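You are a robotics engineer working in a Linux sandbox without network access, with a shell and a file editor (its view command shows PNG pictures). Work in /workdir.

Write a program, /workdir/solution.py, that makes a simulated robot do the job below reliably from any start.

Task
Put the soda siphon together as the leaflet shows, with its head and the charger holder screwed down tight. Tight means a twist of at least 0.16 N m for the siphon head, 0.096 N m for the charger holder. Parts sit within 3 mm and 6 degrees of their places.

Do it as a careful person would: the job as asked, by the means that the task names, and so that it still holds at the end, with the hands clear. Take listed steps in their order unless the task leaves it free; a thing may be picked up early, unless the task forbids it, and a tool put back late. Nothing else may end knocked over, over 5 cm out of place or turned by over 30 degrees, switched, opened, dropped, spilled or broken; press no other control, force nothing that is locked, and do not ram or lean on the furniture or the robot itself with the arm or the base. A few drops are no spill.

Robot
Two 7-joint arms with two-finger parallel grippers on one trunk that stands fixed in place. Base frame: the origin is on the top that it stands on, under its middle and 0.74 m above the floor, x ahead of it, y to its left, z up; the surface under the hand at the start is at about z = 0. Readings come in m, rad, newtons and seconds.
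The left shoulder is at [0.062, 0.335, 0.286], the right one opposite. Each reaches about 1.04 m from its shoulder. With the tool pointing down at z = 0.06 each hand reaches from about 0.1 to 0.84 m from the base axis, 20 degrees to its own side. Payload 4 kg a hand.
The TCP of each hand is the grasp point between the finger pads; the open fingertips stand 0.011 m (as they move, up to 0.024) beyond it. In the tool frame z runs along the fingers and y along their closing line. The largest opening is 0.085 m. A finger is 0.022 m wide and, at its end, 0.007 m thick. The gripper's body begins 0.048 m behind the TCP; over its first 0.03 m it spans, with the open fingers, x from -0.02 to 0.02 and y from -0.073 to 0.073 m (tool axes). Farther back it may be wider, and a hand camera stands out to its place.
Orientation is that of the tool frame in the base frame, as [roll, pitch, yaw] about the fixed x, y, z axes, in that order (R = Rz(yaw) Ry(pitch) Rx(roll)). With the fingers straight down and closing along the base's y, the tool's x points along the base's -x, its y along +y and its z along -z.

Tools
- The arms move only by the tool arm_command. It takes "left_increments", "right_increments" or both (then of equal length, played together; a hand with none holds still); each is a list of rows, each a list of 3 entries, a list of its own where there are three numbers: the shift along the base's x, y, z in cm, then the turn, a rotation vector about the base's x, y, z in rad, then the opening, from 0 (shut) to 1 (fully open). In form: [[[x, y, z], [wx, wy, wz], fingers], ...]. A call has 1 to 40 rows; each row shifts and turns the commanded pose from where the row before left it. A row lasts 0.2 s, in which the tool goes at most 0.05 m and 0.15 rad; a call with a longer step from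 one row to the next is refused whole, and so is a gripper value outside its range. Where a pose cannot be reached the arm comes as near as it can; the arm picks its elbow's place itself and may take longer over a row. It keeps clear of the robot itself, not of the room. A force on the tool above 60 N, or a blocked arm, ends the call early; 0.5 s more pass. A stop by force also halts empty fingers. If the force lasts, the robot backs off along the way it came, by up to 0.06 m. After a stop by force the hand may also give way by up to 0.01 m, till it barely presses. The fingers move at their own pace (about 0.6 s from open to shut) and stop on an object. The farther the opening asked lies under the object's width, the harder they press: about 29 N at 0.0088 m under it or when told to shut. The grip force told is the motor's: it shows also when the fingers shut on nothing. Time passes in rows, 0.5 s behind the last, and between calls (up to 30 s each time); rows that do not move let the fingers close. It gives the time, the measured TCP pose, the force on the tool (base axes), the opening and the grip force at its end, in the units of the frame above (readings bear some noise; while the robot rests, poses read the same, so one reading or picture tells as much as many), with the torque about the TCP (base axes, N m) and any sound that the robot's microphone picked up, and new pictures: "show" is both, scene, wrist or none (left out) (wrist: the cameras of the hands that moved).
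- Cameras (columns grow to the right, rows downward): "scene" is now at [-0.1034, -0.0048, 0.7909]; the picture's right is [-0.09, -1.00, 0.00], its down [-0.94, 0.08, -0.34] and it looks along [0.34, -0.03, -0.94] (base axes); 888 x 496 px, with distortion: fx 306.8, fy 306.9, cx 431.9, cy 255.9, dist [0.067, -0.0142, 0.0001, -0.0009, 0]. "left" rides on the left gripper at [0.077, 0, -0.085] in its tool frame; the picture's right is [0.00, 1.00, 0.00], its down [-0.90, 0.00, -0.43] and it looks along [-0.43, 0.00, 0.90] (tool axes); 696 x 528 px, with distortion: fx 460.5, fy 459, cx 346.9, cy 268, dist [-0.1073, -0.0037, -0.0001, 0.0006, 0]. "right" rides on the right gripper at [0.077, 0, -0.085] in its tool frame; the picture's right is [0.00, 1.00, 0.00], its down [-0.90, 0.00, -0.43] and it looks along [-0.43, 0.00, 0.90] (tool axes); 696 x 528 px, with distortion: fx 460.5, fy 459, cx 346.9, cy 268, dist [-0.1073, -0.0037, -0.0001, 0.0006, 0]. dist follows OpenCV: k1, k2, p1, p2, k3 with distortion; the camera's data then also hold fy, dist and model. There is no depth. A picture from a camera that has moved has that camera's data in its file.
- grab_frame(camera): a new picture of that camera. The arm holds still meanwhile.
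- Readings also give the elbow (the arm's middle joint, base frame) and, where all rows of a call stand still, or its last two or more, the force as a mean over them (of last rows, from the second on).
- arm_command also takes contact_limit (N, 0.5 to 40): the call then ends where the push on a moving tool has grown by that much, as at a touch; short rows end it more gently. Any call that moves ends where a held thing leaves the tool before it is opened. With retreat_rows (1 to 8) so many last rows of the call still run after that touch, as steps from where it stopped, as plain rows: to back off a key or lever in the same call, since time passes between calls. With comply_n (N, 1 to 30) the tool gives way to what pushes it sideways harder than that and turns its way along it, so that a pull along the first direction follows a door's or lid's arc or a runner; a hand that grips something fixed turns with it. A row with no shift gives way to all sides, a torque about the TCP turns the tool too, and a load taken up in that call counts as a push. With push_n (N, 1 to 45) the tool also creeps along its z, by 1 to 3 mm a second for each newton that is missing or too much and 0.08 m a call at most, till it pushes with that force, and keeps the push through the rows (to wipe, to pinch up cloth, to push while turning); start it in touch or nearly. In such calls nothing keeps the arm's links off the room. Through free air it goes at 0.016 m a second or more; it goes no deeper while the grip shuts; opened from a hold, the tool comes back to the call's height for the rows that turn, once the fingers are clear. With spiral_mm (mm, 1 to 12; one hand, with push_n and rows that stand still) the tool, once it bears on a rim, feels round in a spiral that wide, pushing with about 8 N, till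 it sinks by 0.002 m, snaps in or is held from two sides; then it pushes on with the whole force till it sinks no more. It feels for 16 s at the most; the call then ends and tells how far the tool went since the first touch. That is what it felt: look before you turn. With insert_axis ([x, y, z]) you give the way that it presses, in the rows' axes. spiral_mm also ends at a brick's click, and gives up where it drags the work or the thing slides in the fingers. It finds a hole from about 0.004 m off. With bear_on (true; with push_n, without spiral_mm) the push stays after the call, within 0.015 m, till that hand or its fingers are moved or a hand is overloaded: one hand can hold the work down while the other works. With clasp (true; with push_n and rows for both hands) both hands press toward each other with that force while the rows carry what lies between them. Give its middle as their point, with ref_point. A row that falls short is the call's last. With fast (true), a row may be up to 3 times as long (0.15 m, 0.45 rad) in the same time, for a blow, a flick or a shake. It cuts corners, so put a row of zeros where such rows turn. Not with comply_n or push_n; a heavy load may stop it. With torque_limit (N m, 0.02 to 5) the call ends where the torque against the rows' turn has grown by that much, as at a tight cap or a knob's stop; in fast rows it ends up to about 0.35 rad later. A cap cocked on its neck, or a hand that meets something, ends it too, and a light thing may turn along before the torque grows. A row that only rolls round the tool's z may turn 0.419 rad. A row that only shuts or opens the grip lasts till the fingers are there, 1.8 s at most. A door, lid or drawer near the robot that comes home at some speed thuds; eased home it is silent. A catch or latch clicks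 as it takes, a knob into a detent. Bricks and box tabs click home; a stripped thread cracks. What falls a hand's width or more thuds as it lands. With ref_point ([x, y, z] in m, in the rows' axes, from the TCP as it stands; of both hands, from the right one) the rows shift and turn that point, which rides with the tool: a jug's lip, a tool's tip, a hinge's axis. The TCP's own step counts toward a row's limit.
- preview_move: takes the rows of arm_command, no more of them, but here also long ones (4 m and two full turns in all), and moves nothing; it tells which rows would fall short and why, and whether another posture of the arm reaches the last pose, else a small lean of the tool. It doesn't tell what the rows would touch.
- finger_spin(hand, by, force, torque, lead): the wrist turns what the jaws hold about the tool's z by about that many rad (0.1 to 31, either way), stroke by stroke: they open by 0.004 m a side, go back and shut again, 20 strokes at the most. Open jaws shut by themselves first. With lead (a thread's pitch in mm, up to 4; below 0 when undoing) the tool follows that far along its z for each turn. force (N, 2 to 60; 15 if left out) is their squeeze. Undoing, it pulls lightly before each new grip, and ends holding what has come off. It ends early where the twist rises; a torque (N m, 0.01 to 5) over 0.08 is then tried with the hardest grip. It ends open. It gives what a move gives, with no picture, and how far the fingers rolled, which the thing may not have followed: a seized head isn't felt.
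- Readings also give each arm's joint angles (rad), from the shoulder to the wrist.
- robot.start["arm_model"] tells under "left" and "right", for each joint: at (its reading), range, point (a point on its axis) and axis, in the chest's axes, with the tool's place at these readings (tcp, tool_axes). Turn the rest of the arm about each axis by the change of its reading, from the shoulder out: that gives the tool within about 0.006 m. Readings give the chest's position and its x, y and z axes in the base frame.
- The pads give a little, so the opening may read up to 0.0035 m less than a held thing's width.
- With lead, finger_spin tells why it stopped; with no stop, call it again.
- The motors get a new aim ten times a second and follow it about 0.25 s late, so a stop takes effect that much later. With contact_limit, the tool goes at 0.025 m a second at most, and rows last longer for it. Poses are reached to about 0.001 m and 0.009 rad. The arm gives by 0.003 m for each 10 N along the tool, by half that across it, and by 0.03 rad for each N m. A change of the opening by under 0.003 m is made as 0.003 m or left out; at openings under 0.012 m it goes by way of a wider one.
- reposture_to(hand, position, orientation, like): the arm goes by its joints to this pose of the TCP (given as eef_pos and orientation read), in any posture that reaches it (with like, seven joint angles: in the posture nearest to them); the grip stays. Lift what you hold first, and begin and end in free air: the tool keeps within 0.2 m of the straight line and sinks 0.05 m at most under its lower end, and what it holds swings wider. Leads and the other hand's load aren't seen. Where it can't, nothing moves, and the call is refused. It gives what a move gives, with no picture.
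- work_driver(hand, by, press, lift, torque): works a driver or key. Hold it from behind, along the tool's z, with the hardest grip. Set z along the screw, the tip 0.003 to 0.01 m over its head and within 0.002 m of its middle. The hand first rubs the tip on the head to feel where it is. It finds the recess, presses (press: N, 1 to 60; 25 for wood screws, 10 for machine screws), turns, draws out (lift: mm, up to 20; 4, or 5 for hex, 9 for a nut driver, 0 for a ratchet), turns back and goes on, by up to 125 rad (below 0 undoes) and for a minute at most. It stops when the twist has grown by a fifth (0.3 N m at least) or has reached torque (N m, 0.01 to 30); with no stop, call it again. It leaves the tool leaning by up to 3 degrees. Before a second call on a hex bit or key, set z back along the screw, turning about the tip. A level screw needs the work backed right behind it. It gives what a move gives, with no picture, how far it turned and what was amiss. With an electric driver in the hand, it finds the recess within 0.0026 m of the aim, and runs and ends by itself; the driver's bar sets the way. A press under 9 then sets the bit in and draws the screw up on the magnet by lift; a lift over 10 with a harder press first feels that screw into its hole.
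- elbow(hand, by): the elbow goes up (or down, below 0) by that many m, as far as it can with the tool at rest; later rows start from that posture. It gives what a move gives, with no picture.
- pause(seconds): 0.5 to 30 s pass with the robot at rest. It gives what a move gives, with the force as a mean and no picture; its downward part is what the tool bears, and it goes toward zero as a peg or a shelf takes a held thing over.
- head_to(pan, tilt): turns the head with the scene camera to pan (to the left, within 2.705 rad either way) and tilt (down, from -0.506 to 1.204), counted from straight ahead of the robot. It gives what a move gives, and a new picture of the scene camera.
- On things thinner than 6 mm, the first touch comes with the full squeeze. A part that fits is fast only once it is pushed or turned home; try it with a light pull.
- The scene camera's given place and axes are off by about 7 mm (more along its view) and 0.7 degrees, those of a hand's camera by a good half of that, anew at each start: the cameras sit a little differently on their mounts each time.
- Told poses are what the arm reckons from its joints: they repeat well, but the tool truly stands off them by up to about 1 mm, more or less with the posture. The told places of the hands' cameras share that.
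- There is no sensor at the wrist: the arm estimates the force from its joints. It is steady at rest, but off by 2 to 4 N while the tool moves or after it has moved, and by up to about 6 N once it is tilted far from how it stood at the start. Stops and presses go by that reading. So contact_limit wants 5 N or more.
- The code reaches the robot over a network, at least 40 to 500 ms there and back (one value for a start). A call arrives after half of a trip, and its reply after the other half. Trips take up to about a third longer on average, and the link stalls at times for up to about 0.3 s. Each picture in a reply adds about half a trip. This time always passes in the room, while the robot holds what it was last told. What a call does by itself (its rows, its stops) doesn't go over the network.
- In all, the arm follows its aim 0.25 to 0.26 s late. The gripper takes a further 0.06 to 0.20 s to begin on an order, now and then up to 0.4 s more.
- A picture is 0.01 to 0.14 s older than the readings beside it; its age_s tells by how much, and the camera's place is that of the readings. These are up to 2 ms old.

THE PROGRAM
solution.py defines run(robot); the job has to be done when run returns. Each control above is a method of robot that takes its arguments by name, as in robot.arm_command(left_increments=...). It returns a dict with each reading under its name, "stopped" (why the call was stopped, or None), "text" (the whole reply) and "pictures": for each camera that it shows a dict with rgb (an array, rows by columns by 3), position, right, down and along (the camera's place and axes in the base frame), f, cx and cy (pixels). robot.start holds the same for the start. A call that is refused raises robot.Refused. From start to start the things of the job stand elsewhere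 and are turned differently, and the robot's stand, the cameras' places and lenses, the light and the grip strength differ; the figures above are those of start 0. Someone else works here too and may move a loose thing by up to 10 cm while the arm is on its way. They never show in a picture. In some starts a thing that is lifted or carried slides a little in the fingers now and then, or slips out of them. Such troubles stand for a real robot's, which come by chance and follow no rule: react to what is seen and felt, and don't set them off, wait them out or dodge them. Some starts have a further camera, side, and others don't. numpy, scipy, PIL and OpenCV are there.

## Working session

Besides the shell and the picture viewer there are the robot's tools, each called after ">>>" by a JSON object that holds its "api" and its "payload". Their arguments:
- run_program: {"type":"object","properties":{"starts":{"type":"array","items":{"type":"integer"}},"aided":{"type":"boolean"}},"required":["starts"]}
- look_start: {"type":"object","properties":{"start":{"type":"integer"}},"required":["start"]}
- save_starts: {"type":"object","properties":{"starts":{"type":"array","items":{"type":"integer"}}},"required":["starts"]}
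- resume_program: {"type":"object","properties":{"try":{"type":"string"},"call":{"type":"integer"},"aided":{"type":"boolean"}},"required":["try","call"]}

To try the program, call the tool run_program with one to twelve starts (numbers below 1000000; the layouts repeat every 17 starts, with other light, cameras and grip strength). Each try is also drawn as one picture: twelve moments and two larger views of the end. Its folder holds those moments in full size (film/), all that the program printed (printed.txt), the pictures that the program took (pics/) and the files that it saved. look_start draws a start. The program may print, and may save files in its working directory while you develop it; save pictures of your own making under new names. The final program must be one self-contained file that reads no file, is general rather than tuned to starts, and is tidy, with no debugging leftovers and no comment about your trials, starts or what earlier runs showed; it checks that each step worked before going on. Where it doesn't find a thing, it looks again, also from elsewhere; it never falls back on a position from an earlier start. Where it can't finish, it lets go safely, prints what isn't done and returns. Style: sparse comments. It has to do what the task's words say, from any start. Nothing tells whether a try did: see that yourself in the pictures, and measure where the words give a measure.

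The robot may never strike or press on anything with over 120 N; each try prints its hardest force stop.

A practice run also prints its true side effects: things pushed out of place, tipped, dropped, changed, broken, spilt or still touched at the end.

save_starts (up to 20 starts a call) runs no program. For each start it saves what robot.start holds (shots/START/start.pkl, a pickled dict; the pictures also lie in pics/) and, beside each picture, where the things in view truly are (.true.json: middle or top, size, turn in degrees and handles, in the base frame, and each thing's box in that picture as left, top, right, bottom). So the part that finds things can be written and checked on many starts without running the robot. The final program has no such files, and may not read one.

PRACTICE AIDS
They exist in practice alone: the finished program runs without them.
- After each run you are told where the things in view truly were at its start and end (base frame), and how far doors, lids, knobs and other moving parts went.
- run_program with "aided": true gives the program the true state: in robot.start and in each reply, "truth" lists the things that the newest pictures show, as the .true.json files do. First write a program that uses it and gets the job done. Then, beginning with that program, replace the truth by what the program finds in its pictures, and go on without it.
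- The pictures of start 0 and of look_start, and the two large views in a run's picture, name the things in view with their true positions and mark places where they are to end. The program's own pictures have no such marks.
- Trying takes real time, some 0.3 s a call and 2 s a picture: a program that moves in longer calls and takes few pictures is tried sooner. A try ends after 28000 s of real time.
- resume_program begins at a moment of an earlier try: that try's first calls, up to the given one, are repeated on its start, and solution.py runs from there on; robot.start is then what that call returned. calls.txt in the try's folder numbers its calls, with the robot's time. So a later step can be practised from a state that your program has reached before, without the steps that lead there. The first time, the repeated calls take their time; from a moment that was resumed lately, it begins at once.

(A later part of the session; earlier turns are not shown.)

```bash
cd /workdir; cat src/20*.py src/30*.py
```

```text
# ---------------------------------------------------------------- arm kinematics

def skew(a):
    return np.array([[0, -a[2], a[1]], [a[2], 0, -a[0]], [-a[1], a[0], 0]])


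def about_axis(axis, angles):
    k = skew(axis)
    return np.eye(3) + np.sin(angles)[:, None, None] * k + (1 - np.cos(angles))[:, None, None] * (k @ k)


class Arm:
    """Kinematics of one arm, for many postures at once."""
    SWIVELS = np.radians(np.arange(-80, 81, 20))

    def __init__(self, start, hand):
        model = start['arm_model'][hand]
        chest = Pose(start['chest position'], np.array(start['chest axes']).T)
        self.limit = np.array(model['range'])
        self.zero = np.array(model['at'])
        self.point = chest.map(model['point'])
        self.axis = unit(np.array(model['axis']) @ chest.R.T)
        self.tool = Pose(chest.map(model['tcp']), Rotation.from_euler('xyz', start[hand + '_orientation']).as_matrix())
        points, axes, p, R = self.forward(np.zeros((1, 7)))
        self.zero, self.point, self.axis, self.tool = np.zeros(7), points[0], axes[0], Pose(p[0], R[0])
        self.upper, self.lower, self.reach = np.diff(np.r_[self.point[[1, 3, 5], 2], self.tool.p[2]])

    def forward(self, q):
        n = len(q)
        R, t = np.tile(np.eye(3), (n, 1, 1)), np.zeros((n, 3))
        points, axes = np.empty((n, 7, 3)), np.empty((n, 7, 3))
        for j in range(7):
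            points[:, j] = R @ self.point[j] + t
            axes[:, j] = R @ self.axis[j]
            R = R @ about_axis(self.axis[j], q[:, j] - self.zero[j])
            t = points[:, j] - R @ self.point[j]
        return points, axes, R @ self.tool.p + t, R @ self.tool.R

    def pose(self, q):
        _, _, p, R = self.forward(np.array([q]))
        return Pose(p[0], R[0])

    def settle(self, q, goal, steps=3):
        """Least joint motion from postures q to the goal; also tells which of them got there."""
        for step in range(steps + 1):
            points, axes, p, R = self.forward(q)
            miss = np.hstack([goal.p - p, 0.3 * rotvec(goal.R @ R.transpose(0, 2, 1))])
            if step == steps:
                return q, np.linalg.norm(miss, axis=1) < 0.002
            J = np.concatenate([np.cross(axes, p[:, None] - points), 0.3 * axes], axis=2)
            gram = J.transpose(0, 2, 1) @ J + 2e-5 * np.eye(6)
            q = q + np.clip((J @ np.linalg.solve(gram, miss[..., None]))[..., 0], -0.4, 0.4)

    def slack(self, q):
        return np.minimum(q - self.limit[:, 0], self.limit[:, 1] - q).min(axis=-1)

    def postures(self, goal, slack=0.1):
        """Postures with the elbow up that reach the goal."""
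        shoulder = self.point[1]
        span = goal.p - self.reach * goal.axis - shoulder
        length = np.linalg.norm(span)
        foot = (length ** 2 + self.upper ** 2 - self.lower ** 2) / (2 * length)
        if abs(foot) > 0.995 * self.upper:
            return np.empty((0, 7))
        frame = frame_about(span, UP + [1e-3, 0, 0])
        out = np.cos(self.SWIVELS)[:, None] * frame[:, 0] + np.sin(self.SWIVELS)[:, None] * frame[:, 1]
        elbow = np.tile(foot * frame[:, 2] + np.sqrt(self.upper ** 2 - foot ** 2) * out, (4, 1))
        n = len(elbow)
        bends = (np.repeat([1, 1, -1, -1], n // 4), np.ones(n), np.repeat([1, -1, 1, -1], n // 4))
        q, R = np.zeros((n, 7)), np.tile(np.eye(3), (n, 1, 1))
        for j, link, bend in zip((0, 2, 4), (elbow, span - elbow, np.tile(goal.axis, (n, 1))), bends):
            local = np.einsum('nij,ni->nj', R, unit(link))
            lean = np.cross(self.axis[j + 1], UP)
            side = np.cross(self.axis[j], lean)
            q[:, j] = np.arctan2(bend * (local @ side), bend * (local @ lean))
            q[:, j + 1] = bend * np.arccos(np.clip(local[:, 2], -1, 1))
            R = R @ about_axis(self.axis[j], q[:, j]) @ about_axis(self.axis[j + 1], q[:, j + 1])
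        q[:, 6] = rotvec(R.transpose(0, 2, 1) @ goal.R @ self.tool.R.T) @ self.axis[6]
        q, reached = self.settle(q, goal)
        q = (q + np.pi) % (2 * np.pi) - np.pi
        return q[reached & (self.slack(q) > slack)]


# ---------------------------------------------------------------- shapes

ORIGIN = Pose(np.zeros(3), np.eye(3))


def box_distance(over):
    return np.linalg.norm(np.maximum(over, 0), axis=-1) + np.minimum(over.max(axis=-1), 0)


class Lathe:
    """A body of revolution. The profile runs up its outside in rows of radius, height (mm) and colour."""

    def __init__(self, profile, rims=True):
        self.rims = rims
        self.corner = np.array([row[:2] for row in profile], float) / 1000
        self.colour = [row[2] for row in profile]
        self.step = np.roll(self.corner, -1, axis=0) - self.corner
        self.normal = unit(self.step[:, ::-1] * [1, -1])
        self.solid = (self.corner[:, 0] > 0) | (self.step[:, 0] != 0)
        self.outer = np.flatnonzero(self.step[:, 1] > 0)
        self.middle = np.array([0, 0, (self.corner[:, 1].min() + self.corner[:, 1].max()) / 2])
        self.bound = np.linalg.norm(self.corner - self.middle[1:], axis=1).max()

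    def distance(self, points):
        r, z = np.hypot(points[:, 0], points[:, 1])[:, None], points[:, 2:]
        low, step = self.corner[self.outer], self.step[self.outer]
        radius = np.maximum(low[:, 0], low[:, 0] + step[:, 0])
        over = np.stack([r - radius, np.abs(z - low[:, 1] - step[:, 1] / 2) - step[:, 1] / 2], axis=-1)
        return box_distance(over).min(axis=1)

    def hides(self, eye, points):
        ray = eye - points
        corner, step = self.corner[self.solid], self.step[self.solid]
        rise = np.where(np.abs(step[:, 1]) < 2e-5, 2e-5, step[:, 1])
        slope = step[:, 0] / rise
        r0 = corner[:, 0] + slope * (points[:, 2:] - corner[:, 1])
        r1 = slope * ray[:, 2:]
        a = (ray[:, :2] ** 2).sum(axis=1)[:, None] - r1 ** 2
        b = (points[:, :2] * ray[:, :2]).sum(axis=1)[:, None] - r0 * r1
        root = b ** 2 - a * ((points[:, :2] ** 2).sum(axis=1)[:, None] - r0 ** 2)
        t = (-b + np.sqrt(np.abs(root)) * np.array([-1, 1])[:, None, None]) / np.where(a == 0, 1e-15, a)
        share = (points[:, 2:] + t * ray[:, 2:] - corner[:, 1]) / rise
        beyond = 0.0012 / np.linalg.norm(ray, axis=1)[:, None]
        return ((root > 0) & (t > beyond) & (t < 1) & (share >= 0) & (share <= 1)).any(axis=(0, 2))

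    def outline(self, eye, spacing):
        points, tangents = [np.empty((0, 3))], [np.empty((0, 3))]
        far, bearing = np.hypot(eye[0], eye[1]) + 1e-9, np.arctan2(eye[1], eye[0])
        for i, (r, z) in enumerate(self.corner):
            before, after = self.normal[i - 1], self.normal[i]
            if r > 0 and self.rims:
                angle = np.linspace(0, 2 * np.pi, max(8, int(2 * np.pi * r / spacing)), endpoint=False)
                view = np.stack([far * np.cos(angle - bearing) - r, np.full(len(angle), eye[2] - z)], axis=1)
                seen = np.stack([view @ before > 0, view @ after > 0])
                sharp = before @ after < 0.75 or self.colour[i] != self.colour[i - 1]
                angle = angle[seen.any(axis=0) if sharp else seen[0] != seen[1]]
                points.append(np.stack([r * np.cos(angle), r * np.sin(angle), np.full(len(angle), z)], axis=1))
                tangents.append(np.stack([-np.sin(angle), np.cos(angle), 0 * angle], axis=1))
            cosine = (r - after[1] * (eye[2] - z) / after[0]) / far if after[0] > 0.05 else 2
            if abs(cosine) < 1:
                n = max(1, round(np.linalg.norm(self.step[i]) / spacing))
                for angle in bearing + np.arccos(cosine) * np.array([-1, 1]):
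                    plane = np.array([heading(angle), UP])
                    points.append((self.corner[i] + np.outer((np.arange(n) + 0.5) / n, self.step[i])) @ plane)
                    tangents.append(np.tile(unit(self.step[i] @ plane), (n, 1)))
        return np.vstack(points), np.vstack(tangents)

    def surface(self, spacing):
        points, normals, colours = [], [], []
        for i in np.flatnonzero(self.solid):
            n = max(1, round(np.linalg.norm(self.step[i]) / spacing))
            for r, z in self.corner[i] + np.outer((np.arange(n) + 0.5) / n, self.step[i]):
                for angle in np.linspace(0, 2 * np.pi, max(4, int(2 * np.pi * r / spacing)), endpoint=False):
                    points.append(r * heading(angle) + z * UP)
                    normals.append(self.normal[i, 0] * heading(angle) + self.normal[i, 1] * UP)
                    colours.append(self.colour[i])
        return np.array(points), np.array(normals), np.array(colours)


class Squashed:
    """A lathe pressed narrower along its y."""

    def __init__(self, lathe, share):
        self.lathe, self.scale, self.middle, self.bound = lathe, np.array([1, share, 1]), lathe.middle, lathe.bound

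    def hides(self, eye, points):
        return self.lathe.hides(eye / self.scale, points / self.scale)

    def outline(self, eye, spacing):
        points, tangents = self.lathe.outline(eye / self.scale, spacing)
        return points * self.scale, unit(tangents * self.scale)


class Block:
    def __init__(self, low, high):
        low, high = np.array(low, float), np.array(high, float)
        self.middle, self.half = (low + high) / 2, np.abs(high - low) / 2
        self.bound = np.linalg.norm(self.half)

    def distance(self, points):
        return box_distance(np.abs(points - self.middle) - self.half)

    def hides(self, eye, points):
        ray = eye - points + 1e-12
        t = (self.middle - points + self.half * np.array([-1, 1])[:, None, None]) / ray
        enter, leave = t.min(axis=0).max(axis=1), t.max(axis=0).min(axis=1)
        return (enter < leave) & (leave < 1) & (leave * np.linalg.norm(ray, axis=1) > 0.0012)


class Balls:
    def __init__(self, balls):
        self.centres, self.radii = balls[:, :3], balls[:, 3]
        self.middle = self.centres.mean(axis=0)
        self.bound = (np.linalg.norm(self.centres - self.middle, axis=1) + self.radii).max()

    def distance(self, points):
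        return (cdist(points, self.centres) - self.radii).min(axis=1)


class Shape:
    """Lathes and blocks, each with its pose."""

    def __init__(self, *pieces):
        self.pieces = [piece if isinstance(piece, tuple) else (piece, ORIGIN) for piece in pieces]

    def at(self, pose):
        return Shape(*[(piece, pose @ place) for piece, place in self.pieces])

    def __add__(self, other):
        return Shape(*self.pieces, *other.pieces)

    def distance(self, points, limit=0.15):
        flat = points.reshape(-1, 3)
        best = np.full(len(flat), limit)
        for piece, place in self.pieces:
            near = ((flat - place.map(piece.middle)) ** 2).sum(axis=1) < (piece.bound + limit) ** 2
            if near.any():
                best[near] = np.minimum(best[near], piece.distance(place.unmap(flat[near])))
        return best.reshape(points.shape[:-1])

    def hides(self, eye, points):
        hidden = np.zeros(len(points), bool)
        ray = unit(points - eye)
        for piece, place in self.pieces:
            to = place.map(piece.middle) - eye
            near = ~hidden & (to @ to - (ray @ to) ** 2 < piece.bound ** 2)
            if near.any():
                hidden[near] = piece.hides(place.unmap(eye), place.unmap(points[near]))
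        return hidden

    def outline(self, eye, spacing):
        """Points on the edges and silhouettes that can be seen from the eye, and their directions."""
        found = [(piece.outline(place.unmap(eye), spacing), place) for piece, place in self.pieces]
        points = np.vstack([place.map(p) for (p, _), place in found])
        tangents = np.vstack([t @ place.R.T for (_, t), place in found])
        seen = ~self.hides(eye, points) & (np.abs((unit(points - eye) * tangents).sum(axis=1)) < 0.95)
        return points[seen], tangents[seen]

    def surface(self, spacing):
        found = [(piece.surface(spacing), place) for piece, place in self.pieces]
        return (np.vstack([place.map(s[0]) for s, place in found]), np.vstack([s[1] @ place.R.T for s, place in found]),
                np.concatenate([s[2] for s, _ in found]))


def rod(a, b, radius, colour='dark'):
    """A cylinder between two points; all in mm."""
    a, b = np.array(a, float), np.array(b, float)
    length = np.linalg.norm(b - a)
    profile = [(0, 0, colour), (radius, 0, colour), (radius, length, colour), (0, length, colour)]
    return Lathe(profile, rims=False), Pose(a / 1000, frame_about(b - a))


def bent_rod(radius, colour, *corners):
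    return [rod((a[0], 0, a[1]), (b[0], 0, b[1]), radius, colour) for a, b in zip(corners, corners[1:])]


def painted(colour, *corners):
    return [(r, z, colour) for r, z in corners]


class Kind:
    """A kind of part: its telling colour, its shape, and the band (from, to, in mm) by which it is held."""

    def __init__(self, name, colour, band, profile, extras=()):
        self.name, self.colour, self.band = name, colour, np.array(band) / 1000
        self.body = Lathe(profile)
        self.shape = Shape(self.body, *extras)
        self.radius, self.height = self.body.corner.max(axis=0)
        self.skin = self.shape.surface(0.004)
        self.hull = self.shape.surface(0.009)[0]
        rims = [r * heading(a) + z * UP for r, z in self.body.corner for a in np.arange(24) * np.pi / 12]
        self.hull = np.vstack([self.hull[self.shape.distance(self.hull) > -0.002], rims])
        self.ring = self.height < self.radius
        tips = np.radians(np.arange(80, 100, 0.5))
        tip = min(tips, key=lambda a: ((self.body.corner - self.body.middle[1:]) @ [np.sin(a), -np.cos(a)]).max())
        self.lying = [turn([tip, 0, 0]) @ turn(roll * UP) for roll in ((-0.36, np.pi + 0.36) if extras else (0,))]
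        self.rests = [turn(a * UP) for a in (np.radians(np.arange(0, 360, 20)) if extras else (0,))]
        self.rests += [turn(a * UP) @ R for a in np.radians(np.arange(0, 360, 12)) for R in self.lying if not self.ring or a < np.pi]
        if self.radius < self.height < 0.063:
            self.rests.append(turn([np.pi, 0, 0]))

    def width_at(self, height):
        outside = self.body.corner[self.body.outer]
        return 2 * outside[outside[:, 1] < height][-1, 0]


BOTTLE = Kind('bottle', 'red', (142, 162),
              painted('dark', (0, 0), (38, 0), (38, 4.7)) + painted('red', (30, 12), (29.9, 122), (27, 130))
              + painted('steel', (19.35, 130), (19.35, 162), (15, 162), (15, 10), (0, 10)))
COLLAR = Kind('collar', 'brass', (0, 11), painted('brass', (20.2, 0), (27, 0), (27, 11), (20.2, 11)))
SLEEVE = Kind('sleeve', 'white', (42, 50),
              painted('white', (5.85, 0), (12.3, 0), (14.4, 3.9), (14.4, 42), (18.6, 42), (18.6, 50), (5.85, 50)))
TUBE = Kind('tube', 'blue', (154, 164), painted('blue', (0, 0), (4, 0), (5.1, 3), (5.1, 154), (9, 154), (9, 162), (7.9, 164), (0, 164)))
SEAL = Kind('seal', 'orange', (0, 10), painted('orange', (9.85, 0), (18.1, 0), (18.1, 10), (9.85, 10)))
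HEAD = Kind('head', 'brass', (54, 78),
            painted('steel', (20.7, 0), (26.1, 0), (26.1, 45.5), (20.9, 50.4))
            + painted('brass', (13.4, 50.4), (13.4, 78), (9.5, 78), (9.5, 52), (0, 52)) + painted('steel', (0, 42), (20.7, 42)),
            bent_rod(4.6, 'steel', (24, 41.3), (42.5, 41.3), (49.5, 37.6), (59.3, 16))
            + bent_rod(3.9, 'dark', (-23, 43.3), (-37, 43.3), (-42.2, 39.4), (-54.2, 8.6)))
CHARGER = Kind('charger', 'brass', (40, 58),
               painted('brass', (0, 0), (4.35, 0), (4.35, 8.4), (8.85, 19.7), (8.85, 56.5), (8, 60.1), (4.6, 64), (0, 65)))
HOLDER = Kind('holder', 'dark', (33, 57), painted('dark', (14.4, 0), (17.6, 0), (17.6, 57.1), (12.8, 62), (0, 62), (0, 58), (14.4, 58)))
KINDS = (BOTTLE, COLLAR, SLEEVE, TUBE, SEAL, HEAD, CHARGER, HOLDER)
# The room that the spout and the lever need as the head turns on the bottle.
SWEEP = Shape(Lathe(painted('dark', (0, 150), (59, 150), (65, 158), (65, 205), (0, 205))))

SPAN = 0.085
MOUNT = Pose([0.07685, 0, -0.08455], np.array([[0, 1, 0], [-0.9025, 0, -0.4307], [-0.4307, 0, 0.9025]]).T)


def fingertip(opening):
    """How far the fingertips stand beyond the TCP."""
    return np.sqrt(0.0571 ** 2 - (opening / 2 - 0.0059) ** 2) - 0.0329


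def hand_balls(opening):
    """The hand as balls (x, y, z, radius) in the tool frame."""
    y, tip = opening / 2, fingertip(opening)
    finger = [(x, y + out, tip - back, 0) for x in (-0.011, 0, 0.011) for out in (0, 0.007) for back in (0, 0.01, 0.022)]
    finger += [(0, y + 0.008, tip - 0.025, 0.008), (0, y + 0.012, tip - 0.044, 0.012), (0, 0.036 + y / 2, -0.048, 0.016),
               (0, 0.054, -0.072, 0.02), (0, 0.022, -0.066, 0.021), (0.066, 0.028, -0.163, 0.025)]
    body = [(0, 0, -0.068, 0.021), (0, 0, -0.105, 0.04), (0, 0, -0.14, 0.042), (0, 0, -0.18, 0.043),
            (0.083, 0, -0.098, 0.023), (0.055, 0, -0.112, 0.014), (0.066, 0, -0.163, 0.025), (-0.043, 0, -0.1, 0.024)]
    finger = np.array(finger)
    return np.vstack([finger, finger * [1, -1, 1, 1], body])


HAND_BULK = hand_balls(SPAN)[hand_balls(SPAN)[:, 3] > 0.015]
TABLE = Block((-2, -2, -0.2), (2, 2, 0))
POST = Shape(rod((0, 0, 0), (0, 0, 55), 53), rod((0, 0, 100), (-175, 0, 790), 20),
             Block((-0.09, -0.034, 0.085), (0.08, 0.03, 0.104)), Block((-0.04, -0.035, 0), (0.04, 0.035, 0.09)),
             Block((-0.19, -0.05, 0.75), (-0.08, 0.05, 0.85)))
BOARD = Block((-0.16, -0.4, -0.05), (0.16, 0.4, 0.009))
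BOARD_TOP = 0.009
# The two wooden stands, the walls with the window sill, and the corner where the leaflet is, in the work board's frame.
STANDS = Shape(rod((-20, 260, 0), (-20, 260, 69), 11), rod((-20, -260, 0), (-20, -260, 40), 14.5))
WALLS = Shape(Block((0.36, -2, 0), (1, 2, 2)), Block((-2, 0.595, 0), (2, 1, 2)), Block((0.3, -2, 0.25), (1, 2, 2)))
CORNER = Shape(Block((0.165, -0.63, 0), (0.4, -0.04, 0.275)))
# The leaflet leans back from the middle of its lower edge.
LEAN = Pose([0, 0, 0.005], turn(0.504 * NORTH))
LEAFLET = Shape((Block((-0.002, -0.212, -0.005), (0.2, 0.212, 0.3)), LEAN))
LEAFLET_CORNERS = LEAN.map([(0, 0.21, 0), (0, 0.21, 0.297), (0, -0.21, 0.297), (0, -0.21, 0)])
```

```bash
cd /workdir; cat src/40*.py src/50*.py
```

```text
# ---------------------------------------------------------------- motion

Plan = namedtuple('Plan', 'cost hand way grasp posture', defaults=(None, None))


class Setback(Exception):
    """A step did not work; it can be tried again after a new look."""


class Blocked(Setback):
    """An arm has no way to its goal."""


class Lost(Setback):
    """A search of the whole table has not found a part."""


def link_balls(points):
    """Balls along the links of many postures: upper arm first, then forearm and wrist."""
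    runs = [(1, 3, 8, 0.055), (3, 5, 6, 0.05), (5, 6, 3, 0.048)]
    centres = [points[:, a] + (points[:, b] - points[:, a]) * i / n for a, b, n, _ in runs for i in range(n)]
    radii = np.concatenate([np.full(n, r) for _, _, n, r in runs])
    radii[[0, 8, 14]] = 0.07, 0.068, 0.058
    return np.stack(centres, axis=1), radii


class Body:
    """Moves the two arms clear of the things in the room."""
    PARK = np.array([0, 0.1, 0, 1.1, 0, 1.9])

    def __init__(self, robot):
        self.robot = robot
        self.reading = dict(robot.start)
        self.arm = {hand: Arm(robot.start, hand) for hand in HANDS}
        self.aim = {hand: self.pose(hand) for hand in HANDS}
        self.asked = {hand: SPAN for hand in HANDS}
        self.load = {hand: np.empty((0, 3)) for hand in HANDS}
        bases = [rod(np.r_[arm.point[0, :2], 0] * 1000, np.r_[arm.point[0, :2], 0.25] * 1000, 50) for arm in self.arm.values()]
        self.frame = POST + Shape(*bases)
        self.random = np.random.default_rng(0)

    def pose(self, hand):
        return Pose(self.reading[hand + '_eef_pos'], Rotation.from_euler('xyz', self.reading[hand + '_orientation']).as_matrix())

    def joints(self, hand):
        return np.array(self.reading[hand + '_joint angles'])

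    def opening(self, hand):
        return self.reading[hand + '_opening']

    def force(self, hand):
        return np.array(self.reading[hand + '_contact_force'])

    def call(self, name, **arguments):
        reply = getattr(self.robot, name)(**arguments)
        self.reading.update(reply)
        return reply

    def balls(self, hand, opening=None):
        load = self.load[hand]
        return np.vstack([hand_balls(self.opening(hand) if opening is None else opening), np.c_[load, np.full(len(load), 0.001)]])

    def parked(self, hand):
        return np.r_[self.PARK, self.joints(hand)[6]]

    def standing(self, hand, q):
        """The balls that an arm fills in a posture."""
        centres, radii = link_balls(self.arm[hand].forward(q[None])[0])
        balls = self.balls(hand)
        return np.vstack([np.c_[centres[0], radii], np.c_[self.arm[hand].pose(q).map(balls[:, :3]), balls[:, 3]]])

    def taken(self, hand, q, poses):
        """The room that an arm takes up on its way from a posture through some poses."""
        postures = [q]
        for pose in poses:
            postures.append(self.arm[hand].settle(postures[-1][None], pose, steps=6)[0][0])
        return Shape(Balls(np.vstack([self.standing(hand, q) for q in postures])))

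    def screen(self, hand):
        """An arm as a shape that blocks the view."""
        points = 1000 * np.vstack([self.arm[hand].forward(self.joints(hand)[None])[0][0, [1, 3, 5]], self.pose(hand).along(-0.05).p])
        return Shape(*[rod(a, b, radius) for a, b, radius in zip(points, points[1:], (50, 46, 40))])

    def gaps(self, hand, postures, room, balls=None, other=None):
        """For each posture the arm's least clearance. The hand is kept from the room only if its balls are given."""
        points, _, p, R = self.arm[hand].forward(postures)
        centres, radii = link_balls(points)
        upper, upper_radii = centres[:, :7], radii[:7]
        exposed = slice(3, len(radii) if balls is None else None)
        balls = HAND_BULK if balls is None else balls
        centres = np.concatenate([centres, balls[:, :3] @ R.transpose(0, 2, 1) + p[:, None]], axis=1)
        radii = np.r_[radii, balls[:, 3]]
        gap = (room.distance(centres[:, exposed]) - radii[exposed]).min(axis=1)
        ends, end_radii = centres[:, 14:, None], radii[14:, None]
        gap = np.minimum(gap, (np.linalg.norm(ends - upper[:, None], axis=-1) - end_radii - upper_radii).min(axis=(1, 2)))
        other = self.standing(OTHER[hand], self.joints(OTHER[hand]) if other is None else other)
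        other = other[other[:, 3] > 0]
        apart = np.linalg.norm(centres[:, :, None] - other[:, :3], axis=-1) - radii[:, None] - other[:, 3]
        return np.minimum(gap, apart.min(axis=(1, 2)))

    def strain(self, hand, postures):
        """How awkward each posture is, counting the way there."""
        arm = self.arm[hand]
        points = arm.forward(postures)[0]
        way = np.abs(postures - self.joints(hand))
        tight = np.maximum(0.45 - arm.slack(postures), 0)
        crossing = np.maximum(-0.05 - points[:, 5, 1] * np.sign(arm.point[0, 1]), 0)
        return (0.1 * way.sum(axis=1) + 0.25 * way[:, :3].max(axis=1) + 4 * (0.7 - points[:, 3, 2]) + 8 * tight ** 2
                + 0.5 * (postures[:, 5] < 0) + 5 * crossing)

    def follow(self, hand, poses, room, start=None, other=None, margin=0.012):
        """The easiest posture at the first pose from which the arm can go through them all, and its strain."""
        arm = self.arm[hand]
        first = arm.postures(poses[0]) if start is None else start[None]
        q, cost = first, np.zeros(len(first))
        for pose in poses:
            if not len(q):
                return None, np.inf
            q, reached = arm.settle(q, pose)
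            gap = self.gaps(hand, q, room, other=other)
            keep = reached & (arm.slack(q) > 0.07) & (gap > margin)
            cost = np.maximum(cost, self.strain(hand, q) + 20 * np.maximum(0.05 - gap, 0))
            first, q, cost = first[keep], q[keep], cost[keep]
        return (first[cost.argmin()], cost.min()) if len(q) else (None, np.inf)

    def choose(self, plans, room, alone=True):
        """The best plan that its arm can follow, with its first posture; alone means with the other arm parked."""
        waiting, best = [(plan.cost, i, False) for i, plan in enumerate(plans)], None
        heapq.heapify(waiting)
        while waiting and (best is None or waiting[0][0] < best.cost - 0.1):
            _, i, reachable = heapq.heappop(waiting)
            cost, hand, way, _, _ = plans[i]
            if reachable:
                q, strain = self.follow(hand, way, room, other=self.parked(OTHER[hand]) if alone else None)
                if cost + strain < (best.cost if best else np.inf):
                    best = plans[i]._replace(cost=cost + strain, posture=q)
            elif len(postures := self.arm[hand].postures(way[-1])):
                heapq.heappush(waiting, (cost + self.strain(hand, postures).min(), i, True))
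        return best

    def line(self, hand, goal, opening=None, step=0.035, arc=0.12, **options):
        """Moves the tool straight to the goal. Returns why it stopped early, if it did."""
        if opening is not None:
            self.asked[hand] = float(np.clip(opening, 0, SPAN))
        shift, spin = goal.p - self.aim[hand].p, rotvec(goal.R @ self.aim[hand].R.T)
        n = int(np.clip(np.ceil(max(np.linalg.norm(shift) / step, np.linalg.norm(spin) / arc)), 1, 40))
        rows = [[list(100 * shift / n), list(spin / n), self.asked[hand] / SPAN]] * n
        stopped = self.call('arm_command', **{hand + '_increments': rows}, **options)['stopped']
        short = np.linalg.norm(self.pose(hand).p - goal.p) > 0.008 and np.linalg.norm(self.force(hand)) < 10
        self.aim[hand] = self.pose(hand) if stopped or short else goal
        return stopped or ('fell short' if short else None)

    def grip(self, hand, opening):
        self.line(hand, self.aim[hand], opening)
        return self.opening(hand)

    def passable(self, hand, a, b, room, balls, margin):
        n = int(np.abs(b - a).max() / 0.05) + 2
        way = a + np.linspace(0, 1, n)[:, None] * (b - a)
        gap = self.gaps(hand, way, room, balls)
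        p = self.arm[hand].forward(way)[2]
        away = np.minimum(np.linalg.norm(p - p[0], axis=1) * 0.2 + gap[0], np.linalg.norm(p - p[-1], axis=1) * 0.2 + gap[-1])
        return bool((gap > np.minimum(margin, away - 0.003)).all())

    def route(self, hand, goal, room):
        """Postures to pass on the way to the goal, by the shortest clear way through a few raised ones."""
        arm, start, balls = self.arm[hand], self.joints(hand), self.balls(hand)
        if self.passable(hand, start, goal, room, balls, 0.03):
            return [goal]
        nodes = [start, goal]
        for q in (start, goal, (start + goal) / 2):
            pose = arm.pose(q)
            for shift in (0.08 * UP, 0.2 * UP, -0.07 * pose.axis, [0.1, 0, 0.1], [0.15, -0.5 * pose.p[1], 0.4 - pose.p[2]]):
                raised, reached = arm.settle(q[None], pose.shifted(shift), steps=6)
                if reached[0] and arm.slack(raised[0]) > 0.05:
                    nodes.append(raised[0])
            nodes += [np.r_[self.PARK, q[6]], np.r_[self.PARK[:4], q[4:]], np.r_[q[0], 0.1, q[2], 1.1, q[4:]]]
        for margin, extra in ((0.03, 0), (0.02, 30), (0.012, 60), (0.008, 120)):
            around = np.array(nodes)[self.random.integers(len(nodes), size=extra)]
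            nodes = np.vstack([nodes, around + self.random.normal(size=(extra, 7)) * [0.35, 0.25, 0.35, 0.25, 0.5, 0.4, 0.5]])
            nodes = np.vstack([nodes[:2], nodes[2:][(self.gaps(hand, nodes[2:], room, balls) > 0.02) & (arm.slack(nodes[2:]) > 0.05)]])
            length = np.abs(nodes[:, None] - nodes).max(axis=2) + 0.3
            ways, done = [(0.0, [0])], set()
            while ways:
                ways.sort(key=lambda way: way[0] + length[way[1][-1], 1] * (way[1][-1] != 1))
                cost, way = ways.pop(0)
                if way[-1] in done or (len(way) > 1 and not self.passable(hand, nodes[way[-2]], nodes[way[-1]], room, balls, margin)):
                    continue
                if way[-1] == 1:
                    return list(nodes[way[1:]])
                done.add(way[-1])
                ways += [(cost + length[way[-1], i], way + [i]) for i in range(len(nodes)) if i not in done]
        raise Blocked(f'no clear way for the {hand} arm')

    def swing_to(self, hand, q, depth=0):
        """Goes by the joints, in stages that keep the tool near a straight line."""
        arm, start = self.arm[hand], self.joints(hand)
        share = np.linspace(0, 1, 9)[:, None]
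        p = arm.forward(start + share * (q - start))[2]
        bent = np.linalg.norm(p - p[0] - share * (p[-1] - p[0]), axis=1).max() > 0.15
        if not bent and p[:, 2].min() > min(p[0, 2], p[-1, 2]) - 0.035:
            goal = arm.pose(q)
            try:
                reply = self.call('reposture_to', hand=hand, position=list(goal.p), like=list(q),
                                  orientation=list(Rotation.from_matrix(goal.R).as_euler('xyz')))
                self.aim[hand] = self.pose(hand) if reply['stopped'] else goal
                if reply['stopped']:
                    raise Setback(reply['stopped'])
                return
            except self.robot.Refused:
                pass
        if depth == 3:
            raise Blocked(f'the {hand} arm finds no way')
        self.swing_to(hand, (start + q) / 2, depth + 1)
        self.swing_to(hand, q, depth + 1)

    def travel(self, hand, q, room):
        if np.abs(q - self.joints(hand)).max() > 0.01:
            for via in self.route(hand, q, room):
                self.swing_to(hand, via)


# ---------------------------------------------------------------- fitting shapes to pictures

def sample(image, uv):
    flat = np.ascontiguousarray(uv.reshape(-1, uv.shape[-2], 2), np.float32)
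    values = cv2.remap(image, flat, None, cv2.INTER_LINEAR, borderMode=cv2.BORDER_REPLICATE)
    return values.reshape(uv.shape[:-1] + image.shape[2:])


def told_eye(picture):
    axes = np.column_stack([picture['right'], picture['down'], picture['along']])
    return Pose(picture['position'], Rotation.from_matrix(axes).as_matrix())


class Shot:
    """A picture, where it was taken from, and what of the robot blocks the view."""

    def __init__(self, picture, eye, screen=Shape(), tool=None):
        self.eye, self.screen, self.tool, self.gains = eye, screen, tool, np.ones(3, np.float32)
        self.focal = np.array([picture['f'], picture.get('fy', picture['f'])])
        self.centre = np.array([picture['cx'], picture['cy']])
        self.dist = np.array(picture.get('dist', np.zeros(5)), float)
        self.rgb = cv2.GaussianBlur(picture['rgb'].astype(np.float32), (0, 0), 0.7)
        self.size = np.array(self.rgb.shape[1::-1])
        self.tones = self.rgb @ np.array([[0.3, 0.5, 0.2], [1.2, -1.2, 0], [-0.5, -0.5, 1]], np.float32).T
        self.cache = {}

    def within(self, frame):
        """The same picture with its geometry in another frame."""
        other = copy.copy(self)
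        other.eye, other.screen = frame.inv() @ self.eye, self.screen.at(frame.inv())
        return other

    def project(self, points):
        local = self.eye.unmap(points)
        xy = local[..., :2] / np.maximum(local[..., 2:], 0.005)
        r2 = (xy ** 2).sum(axis=-1, keepdims=True)
        k1, k2, p1, p2, k3 = self.dist
        skewed = 2 * xy * (xy @ np.array([p2, p1]))[..., None] + r2 * [p2, p1]
        bent = np.minimum(r2, 2.0 if k1 < 0 else 4.0)
        return (xy * (1 + bent * (k1 + bent * (k2 + bent * k3))) + skewed * (r2 < 4)) * self.focal + self.centre

    def rays(self, uv):
        matrix = np.array([[self.focal[0], 0, self.centre[0]], [0, self.focal[1], self.centre[1]], [0, 0, 1]])
        xy = cv2.undistortPoints(np.asarray(uv, float).reshape(-1, 1, 2), matrix, self.dist)[:, 0]
        return unit(np.c_[xy, np.ones(len(xy))] @ self.eye.R.T)

    def on_level(self, uv, z):
        rays = self.rays(uv)
        return self.eye.p + rays * ((z - self.eye.p[2]) / np.minimum(rays[:, 2:], -0.05))

    def pixel_size(self, point):
        return np.linalg.norm(point - self.eye.p) / self.focal[0]

    def shows(self, points, others=Shape(), border=4):
        uv = self.project(points)
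        seen = ((uv > border) & (uv < self.size - 1 - border)).all(axis=1) & (self.eye.unmap(points)[:, 2] > 0.02)
        seen[seen] = ~(self.screen + others).hides(self.eye.p, points[seen])
        return seen

    def outline(self, shape, middle, others=Shape(), pixels=4):
        """Visible outline points of a shape, their pixels and normals, and the share of the outline in view."""
        points, tangents = shape.outline(self.eye.p, pixels * self.pixel_size(middle))
        apart = np.unique(np.round(self.project(points) / (0.6 * pixels)) @ [1, 1e5], return_index=True)[1]
        seen = self.shows(points[apart], others)
        points, tangents = points[apart][seen], tangents[apart][seen]
        uv = self.project(points)
        normals = unit(self.project(points + 1e-4 * tangents) - uv)[:, ::-1] * [1, -1]
        return points, uv, normals, seen.mean() if len(seen) else 0.0

    def edges(self, uv, normals, reach):
        """For each point the offset of the likeliest edge along its normal, and that edge's strength from 0 to 1."""
        steps = np.arange(-np.ceil(2 * reach) - 2, np.ceil(2 * reach) + 2.1, 0.5)
        line = uv[:, None] + steps[:, None] * normals[:, None]
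        side = (normals[:, ::-1] * [1, -1])[:, None]
        tones = sum(sample(self.tones, line + k * side) for k in (-1.2, 0, 1.2)) / 3
        slope = np.linalg.norm(tones[:, 2:] - tones[:, :-2], axis=-1)
        before, at, after = slope[:, :-2], slope[:, 1:-1], slope[:, 2:]
        strength = at ** 2 / (at ** 2 + (3 + 0.04 * tones[:, 2:-2, 0]) ** 2) * ((at > before) & (at >= after))
        offset = steps[2:-2] + 0.25 * (before - after) / np.minimum(before - 2 * at + after, -1e-6) * (strength > 0)
        best = (strength * np.exp(-0.5 * (offset / reach) ** 2)).argmax(axis=1)
        return offset[np.arange(len(uv)), best], strength[np.arange(len(uv)), best]


class Fit:
    """A pose, how well the pictures bear it out (0 to 1), and the share of the outline that was in view."""

    def __init__(self, pose, support=0.0, seen=0.0, slip=()):
        self.pose, self.support, self.seen, self.slip = pose, support, seen, slip
        self.colour = self.lead = 0.0

    @property
    def merit(self):
        return self.support + 0.2 * self.colour + 0.2 * min(self.seen, 0.8) - 0.1


def nudged(pose, pivot, twist):
    return pose.turned(turn(twist[3:6]), pivot).shifted(twist[:3])


def fit(shapes, pose, middle, shots, prior=None, others=Shape(), reaches=(5, 3, 2, 1.2, 1.2), play=0.0003):
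    """Moves a shape (or one shape per shot) till its outline lies on edges. Each camera may be off by `play`."""
    shapes = shapes if isinstance(shapes, list) else [shapes] * len(shots)
    slip, support, seen = np.zeros((len(shots), 2)), 0.0, 0.0
    for reach in reaches:
        pivot = pose.map(middle)
        rows, misses, weights, seen = [], [], [], 0.0
        for i, (shot, shape) in enumerate(zip(shots, shapes)):
            points, uv, normals, share = shot.outline(shape.at(pose), pivot, others)
            if len(points) < 6:
                continue
            seen = max(seen, share)
            offset, strength = shot.edges(uv + slip[i], normals, reach)
            pull = np.stack([((shot.project(points + 1e-5 * axis) - uv) * normals).sum(axis=1) / 1e-5 for axis in np.eye(3)], axis=1)
            row = np.zeros((len(points), 6 + slip.size))
            row[:, :3], row[:, 3:6], row[:, 6 + 2 * i:8 + 2 * i] = pull, np.cross(points - pivot, pull), normals
            rows.append(row)
            misses.append(offset)
            weights.append(np.c_[strength, np.full(len(points), min(1, 60 / len(points)))])
        if not rows:
            return Fit(pose)
        A, miss, (strength, thinning) = np.vstack(rows), np.concatenate(misses), np.vstack(weights).T
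        firm = np.repeat(np.array([shot.pixel_size(pivot) for shot in shots]) / (play if len(shots) > 1 else 1e-6), 2)
        B, b = np.diag(np.r_[np.full(3, 100.0), np.full(3, 4.0), firm]), np.r_[np.zeros(6), -firm * slip.ravel()]
        if prior is not None:
            now = prior(pose)
            change = np.stack([(prior(nudged(pose, pivot, 1e-5 * axis)) - now) / 1e-5 for axis in np.eye(6)], axis=1)
            B, b = np.vstack([B, np.c_[change, np.zeros((len(now), slip.size))]]), np.r_[b, -now]
        step = np.zeros(A.shape[1])
        for scale in (1.0, 0.6, 0.4, 0.4):
            weight = 4 * strength * thinning / (1 + ((miss - A @ step) / (scale * reach)) ** 2) ** 2
            step = np.linalg.solve(A.T @ (weight[:, None] * A) + B.T @ B, A.T @ (weight * miss) + B.T @ b)
        pose, slip = nudged(pose, pivot, step), slip + step[6:].reshape(-1, 2)
        support = float(np.mean(strength * np.exp(-0.5 * (miss - A @ step) ** 2)))
    return Fit(pose, support, seen, slip)


class Wire:
    """Straight edges that hide nothing."""
    middle, bound = np.zeros(3), 0.0

    def __init__(self, ends):
        self.ends = np.array(ends, float)

    def outline(self, eye, spacing):
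        counts = np.maximum(2, (np.linalg.norm(self.ends[:, 1] - self.ends[:, 0], axis=1) / spacing).astype(int))
        points = [np.linspace(a, b, n) for (a, b), n in zip(self.ends, counts)]
        return np.vstack(points), np.repeat(unit(self.ends[:, 1] - self.ends[:, 0]), counts, axis=0)


# Edges of a finger pad in mm: along the tool's x, outward from the pad's face, and from the fingertip.
PAD_EDGES = np.array([
    [(-6, 0, 0), (6, 0, 0)],
    [(-11, 0, -5), (-11, 0, -24)],
    [(10, 1.8, -1.95), (10, 6.3, -1.95)],
    [(11, 6.6, -4), (11, 6.6, -35)],
    [(11, 1.5, -4), (11, 1.5, -35)],
    [(7, 13.5, -10), (7, 13.5, -28)],
    [(11, 2, -37.5), (11, 6.8, -37.5)],
]) / 1000


def pad_wire(opening):
    edges = PAD_EDGES if opening > 0.02 else PAD_EDGES[[2, 3, 5, 6]]
    edges = edges + [0, opening / 2, fingertip(opening)]
    return Shape(Wire(np.vstack([edges, edges * [1, -1, 1]])))


def finger_screen(opening):
    """What the fingers hide from the hand's camera, in the tool frame."""
    y, tip = opening / 2, fingertip(opening)
    boxes = [((-0.0118, y - 0.0006, tip - 0.04), (0.0118, y + 0.008, tip + 0.001)),
             ((-0.008, y, tip - 0.04), (0.008, y + 0.0155, tip - 0.005)),
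             ((-0.015, y + 0.001, -0.07), (0.015, y + 0.022, tip - 0.036)),
             ((-0.012, y + 0.01, -0.08), (0.012, y + 0.04, tip - 0.043)),
             ((-0.012, y + 0.02, -0.08), (0.012, y + 0.07, tip - 0.055))]
    return Shape(*[Block(np.array(low) * flip, np.array(high) * flip) for low, high in boxes for flip in ([1, 1, 1], [1, -1, 1])])


def calibrate(pictures, openings):
    """The camera's true place on the hand, from the finger pads that it sees."""
    shots, wires = [Shot(picture, MOUNT) for picture in pictures], [pad_wire(opening) for opening in openings]
    grid = np.stack(np.meshgrid(np.arange(-40, 41, 1.5), np.arange(-40, 41, 1.5)), axis=-1).reshape(-1, 2)
    fits = []
    for depth in np.arange(-0.016, 0.0161, 0.0016):
        pose = Pose(depth * unit(-MOUNT.p), np.eye(3))
        outlines = [shot.outline(wire.at(pose), pose.p, pixels=6) for shot, wire in zip(shots, wires)]
        score = sum(edge_match(shot, uv + grid[:, None], normals) for shot, (_, uv, normals, _) in zip(shots, outlines))
        shift = grid[score.argmax()] / shots[0].focal * MOUNT.unmap(pose.p)[2]
        fits.append(fit(wires, pose.shifted(MOUNT.R[:, :2] @ shift), np.zeros(3), shots, lambda p: rotvec(p.R) / 0.004,
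                        reaches=(3, 2, 2, 1.2, 1.2, 1.2), play=0.00003))
    best = max(fits, key=lambda found: found.support)
    return best.pose.inv() @ MOUNT, best.support


def edge_match(shot, outlines, normals, blur=0.8):
    """How well each of many like outlines (in pixels) lies on edges of its own direction."""
    if blur not in shot.cache:
        dx, dy = (cv2.Sobel(shot.tones, cv2.CV_32F, *order) / 8 for order in ((1, 0), (0, 1)))
        xx, xy, yy = (dx * dx).sum(axis=2), (dx * dy).sum(axis=2), (dy * dy).sum(axis=2)
        grain = np.dstack([xx - yy, 2 * xy]) / (xx + yy + (3 + 0.04 * shot.tones[..., 0]) ** 2)[..., None]
        shot.cache[blur] = cv2.GaussianBlur(grain, (0, 0), blur)
    grain = sample(shot.cache[blur], outlines)
    match = grain[..., 0] * (normals[:, 0] ** 2 - normals[:, 1] ** 2) + grain[..., 1] * 2 * normals[:, 0] * normals[:, 1]
    return np.maximum(match, 0).mean(axis=1)


def slide_search(shots, shape, pose, middle, slides, others, pixels=6, blur=1.8):
    """The shift, of those given, that lays a shape's outline best on edges: its score and the shifted pose."""
    score = np.zeros(len(slides))
    for shot in shots:
        points, uv, normals, share = shot.outline(shape.at(pose), pose.map(middle), others, pixels)
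        if share >= 0.25 and len(uv) >= 8:
            drift = np.stack([shot.project(points + step) - shot.project(points - step) for step in 0.005 * np.eye(3)]) / 0.01
            score += share ** 0.3 * edge_match(shot, uv + np.tensordot(slides, drift, 1), normals, blur)
    return score.max(), pose.shifted(slides[score.argmax()] * score.any())


def register(shot, shape, middle, others):
    """Shifts a picture a little, so that its edges lie on the shape's outline."""
    _, uv, normals, _ = shot.outline(shape, middle, others, 6)
    if len(uv) > 20:
        shifts = lattice(EAST, NORTH, min(0.006 / shot.pixel_size(middle), 40), 1.0)[:, :2]
        shot.centre = shot.centre + shifts[edge_match(shot, uv + shifts[:, None], normals, 1.2).argmax()]


def near(pose, point, shift, tilt):
    """A prior for the fit: a point of the shape and its axes stay about where they are."""
    return lambda p: np.r_[(p.map(point) - pose.map(point)) / shift, rotvec(p.R @ pose.R.T) / tilt]


def lattice(a, b, span, step):
    steps = np.linspace(-span, span, 2 * int(span / step) + 1)
    return (steps[:, None, None] * a + steps[:, None] * b).reshape(-1, 3)
```

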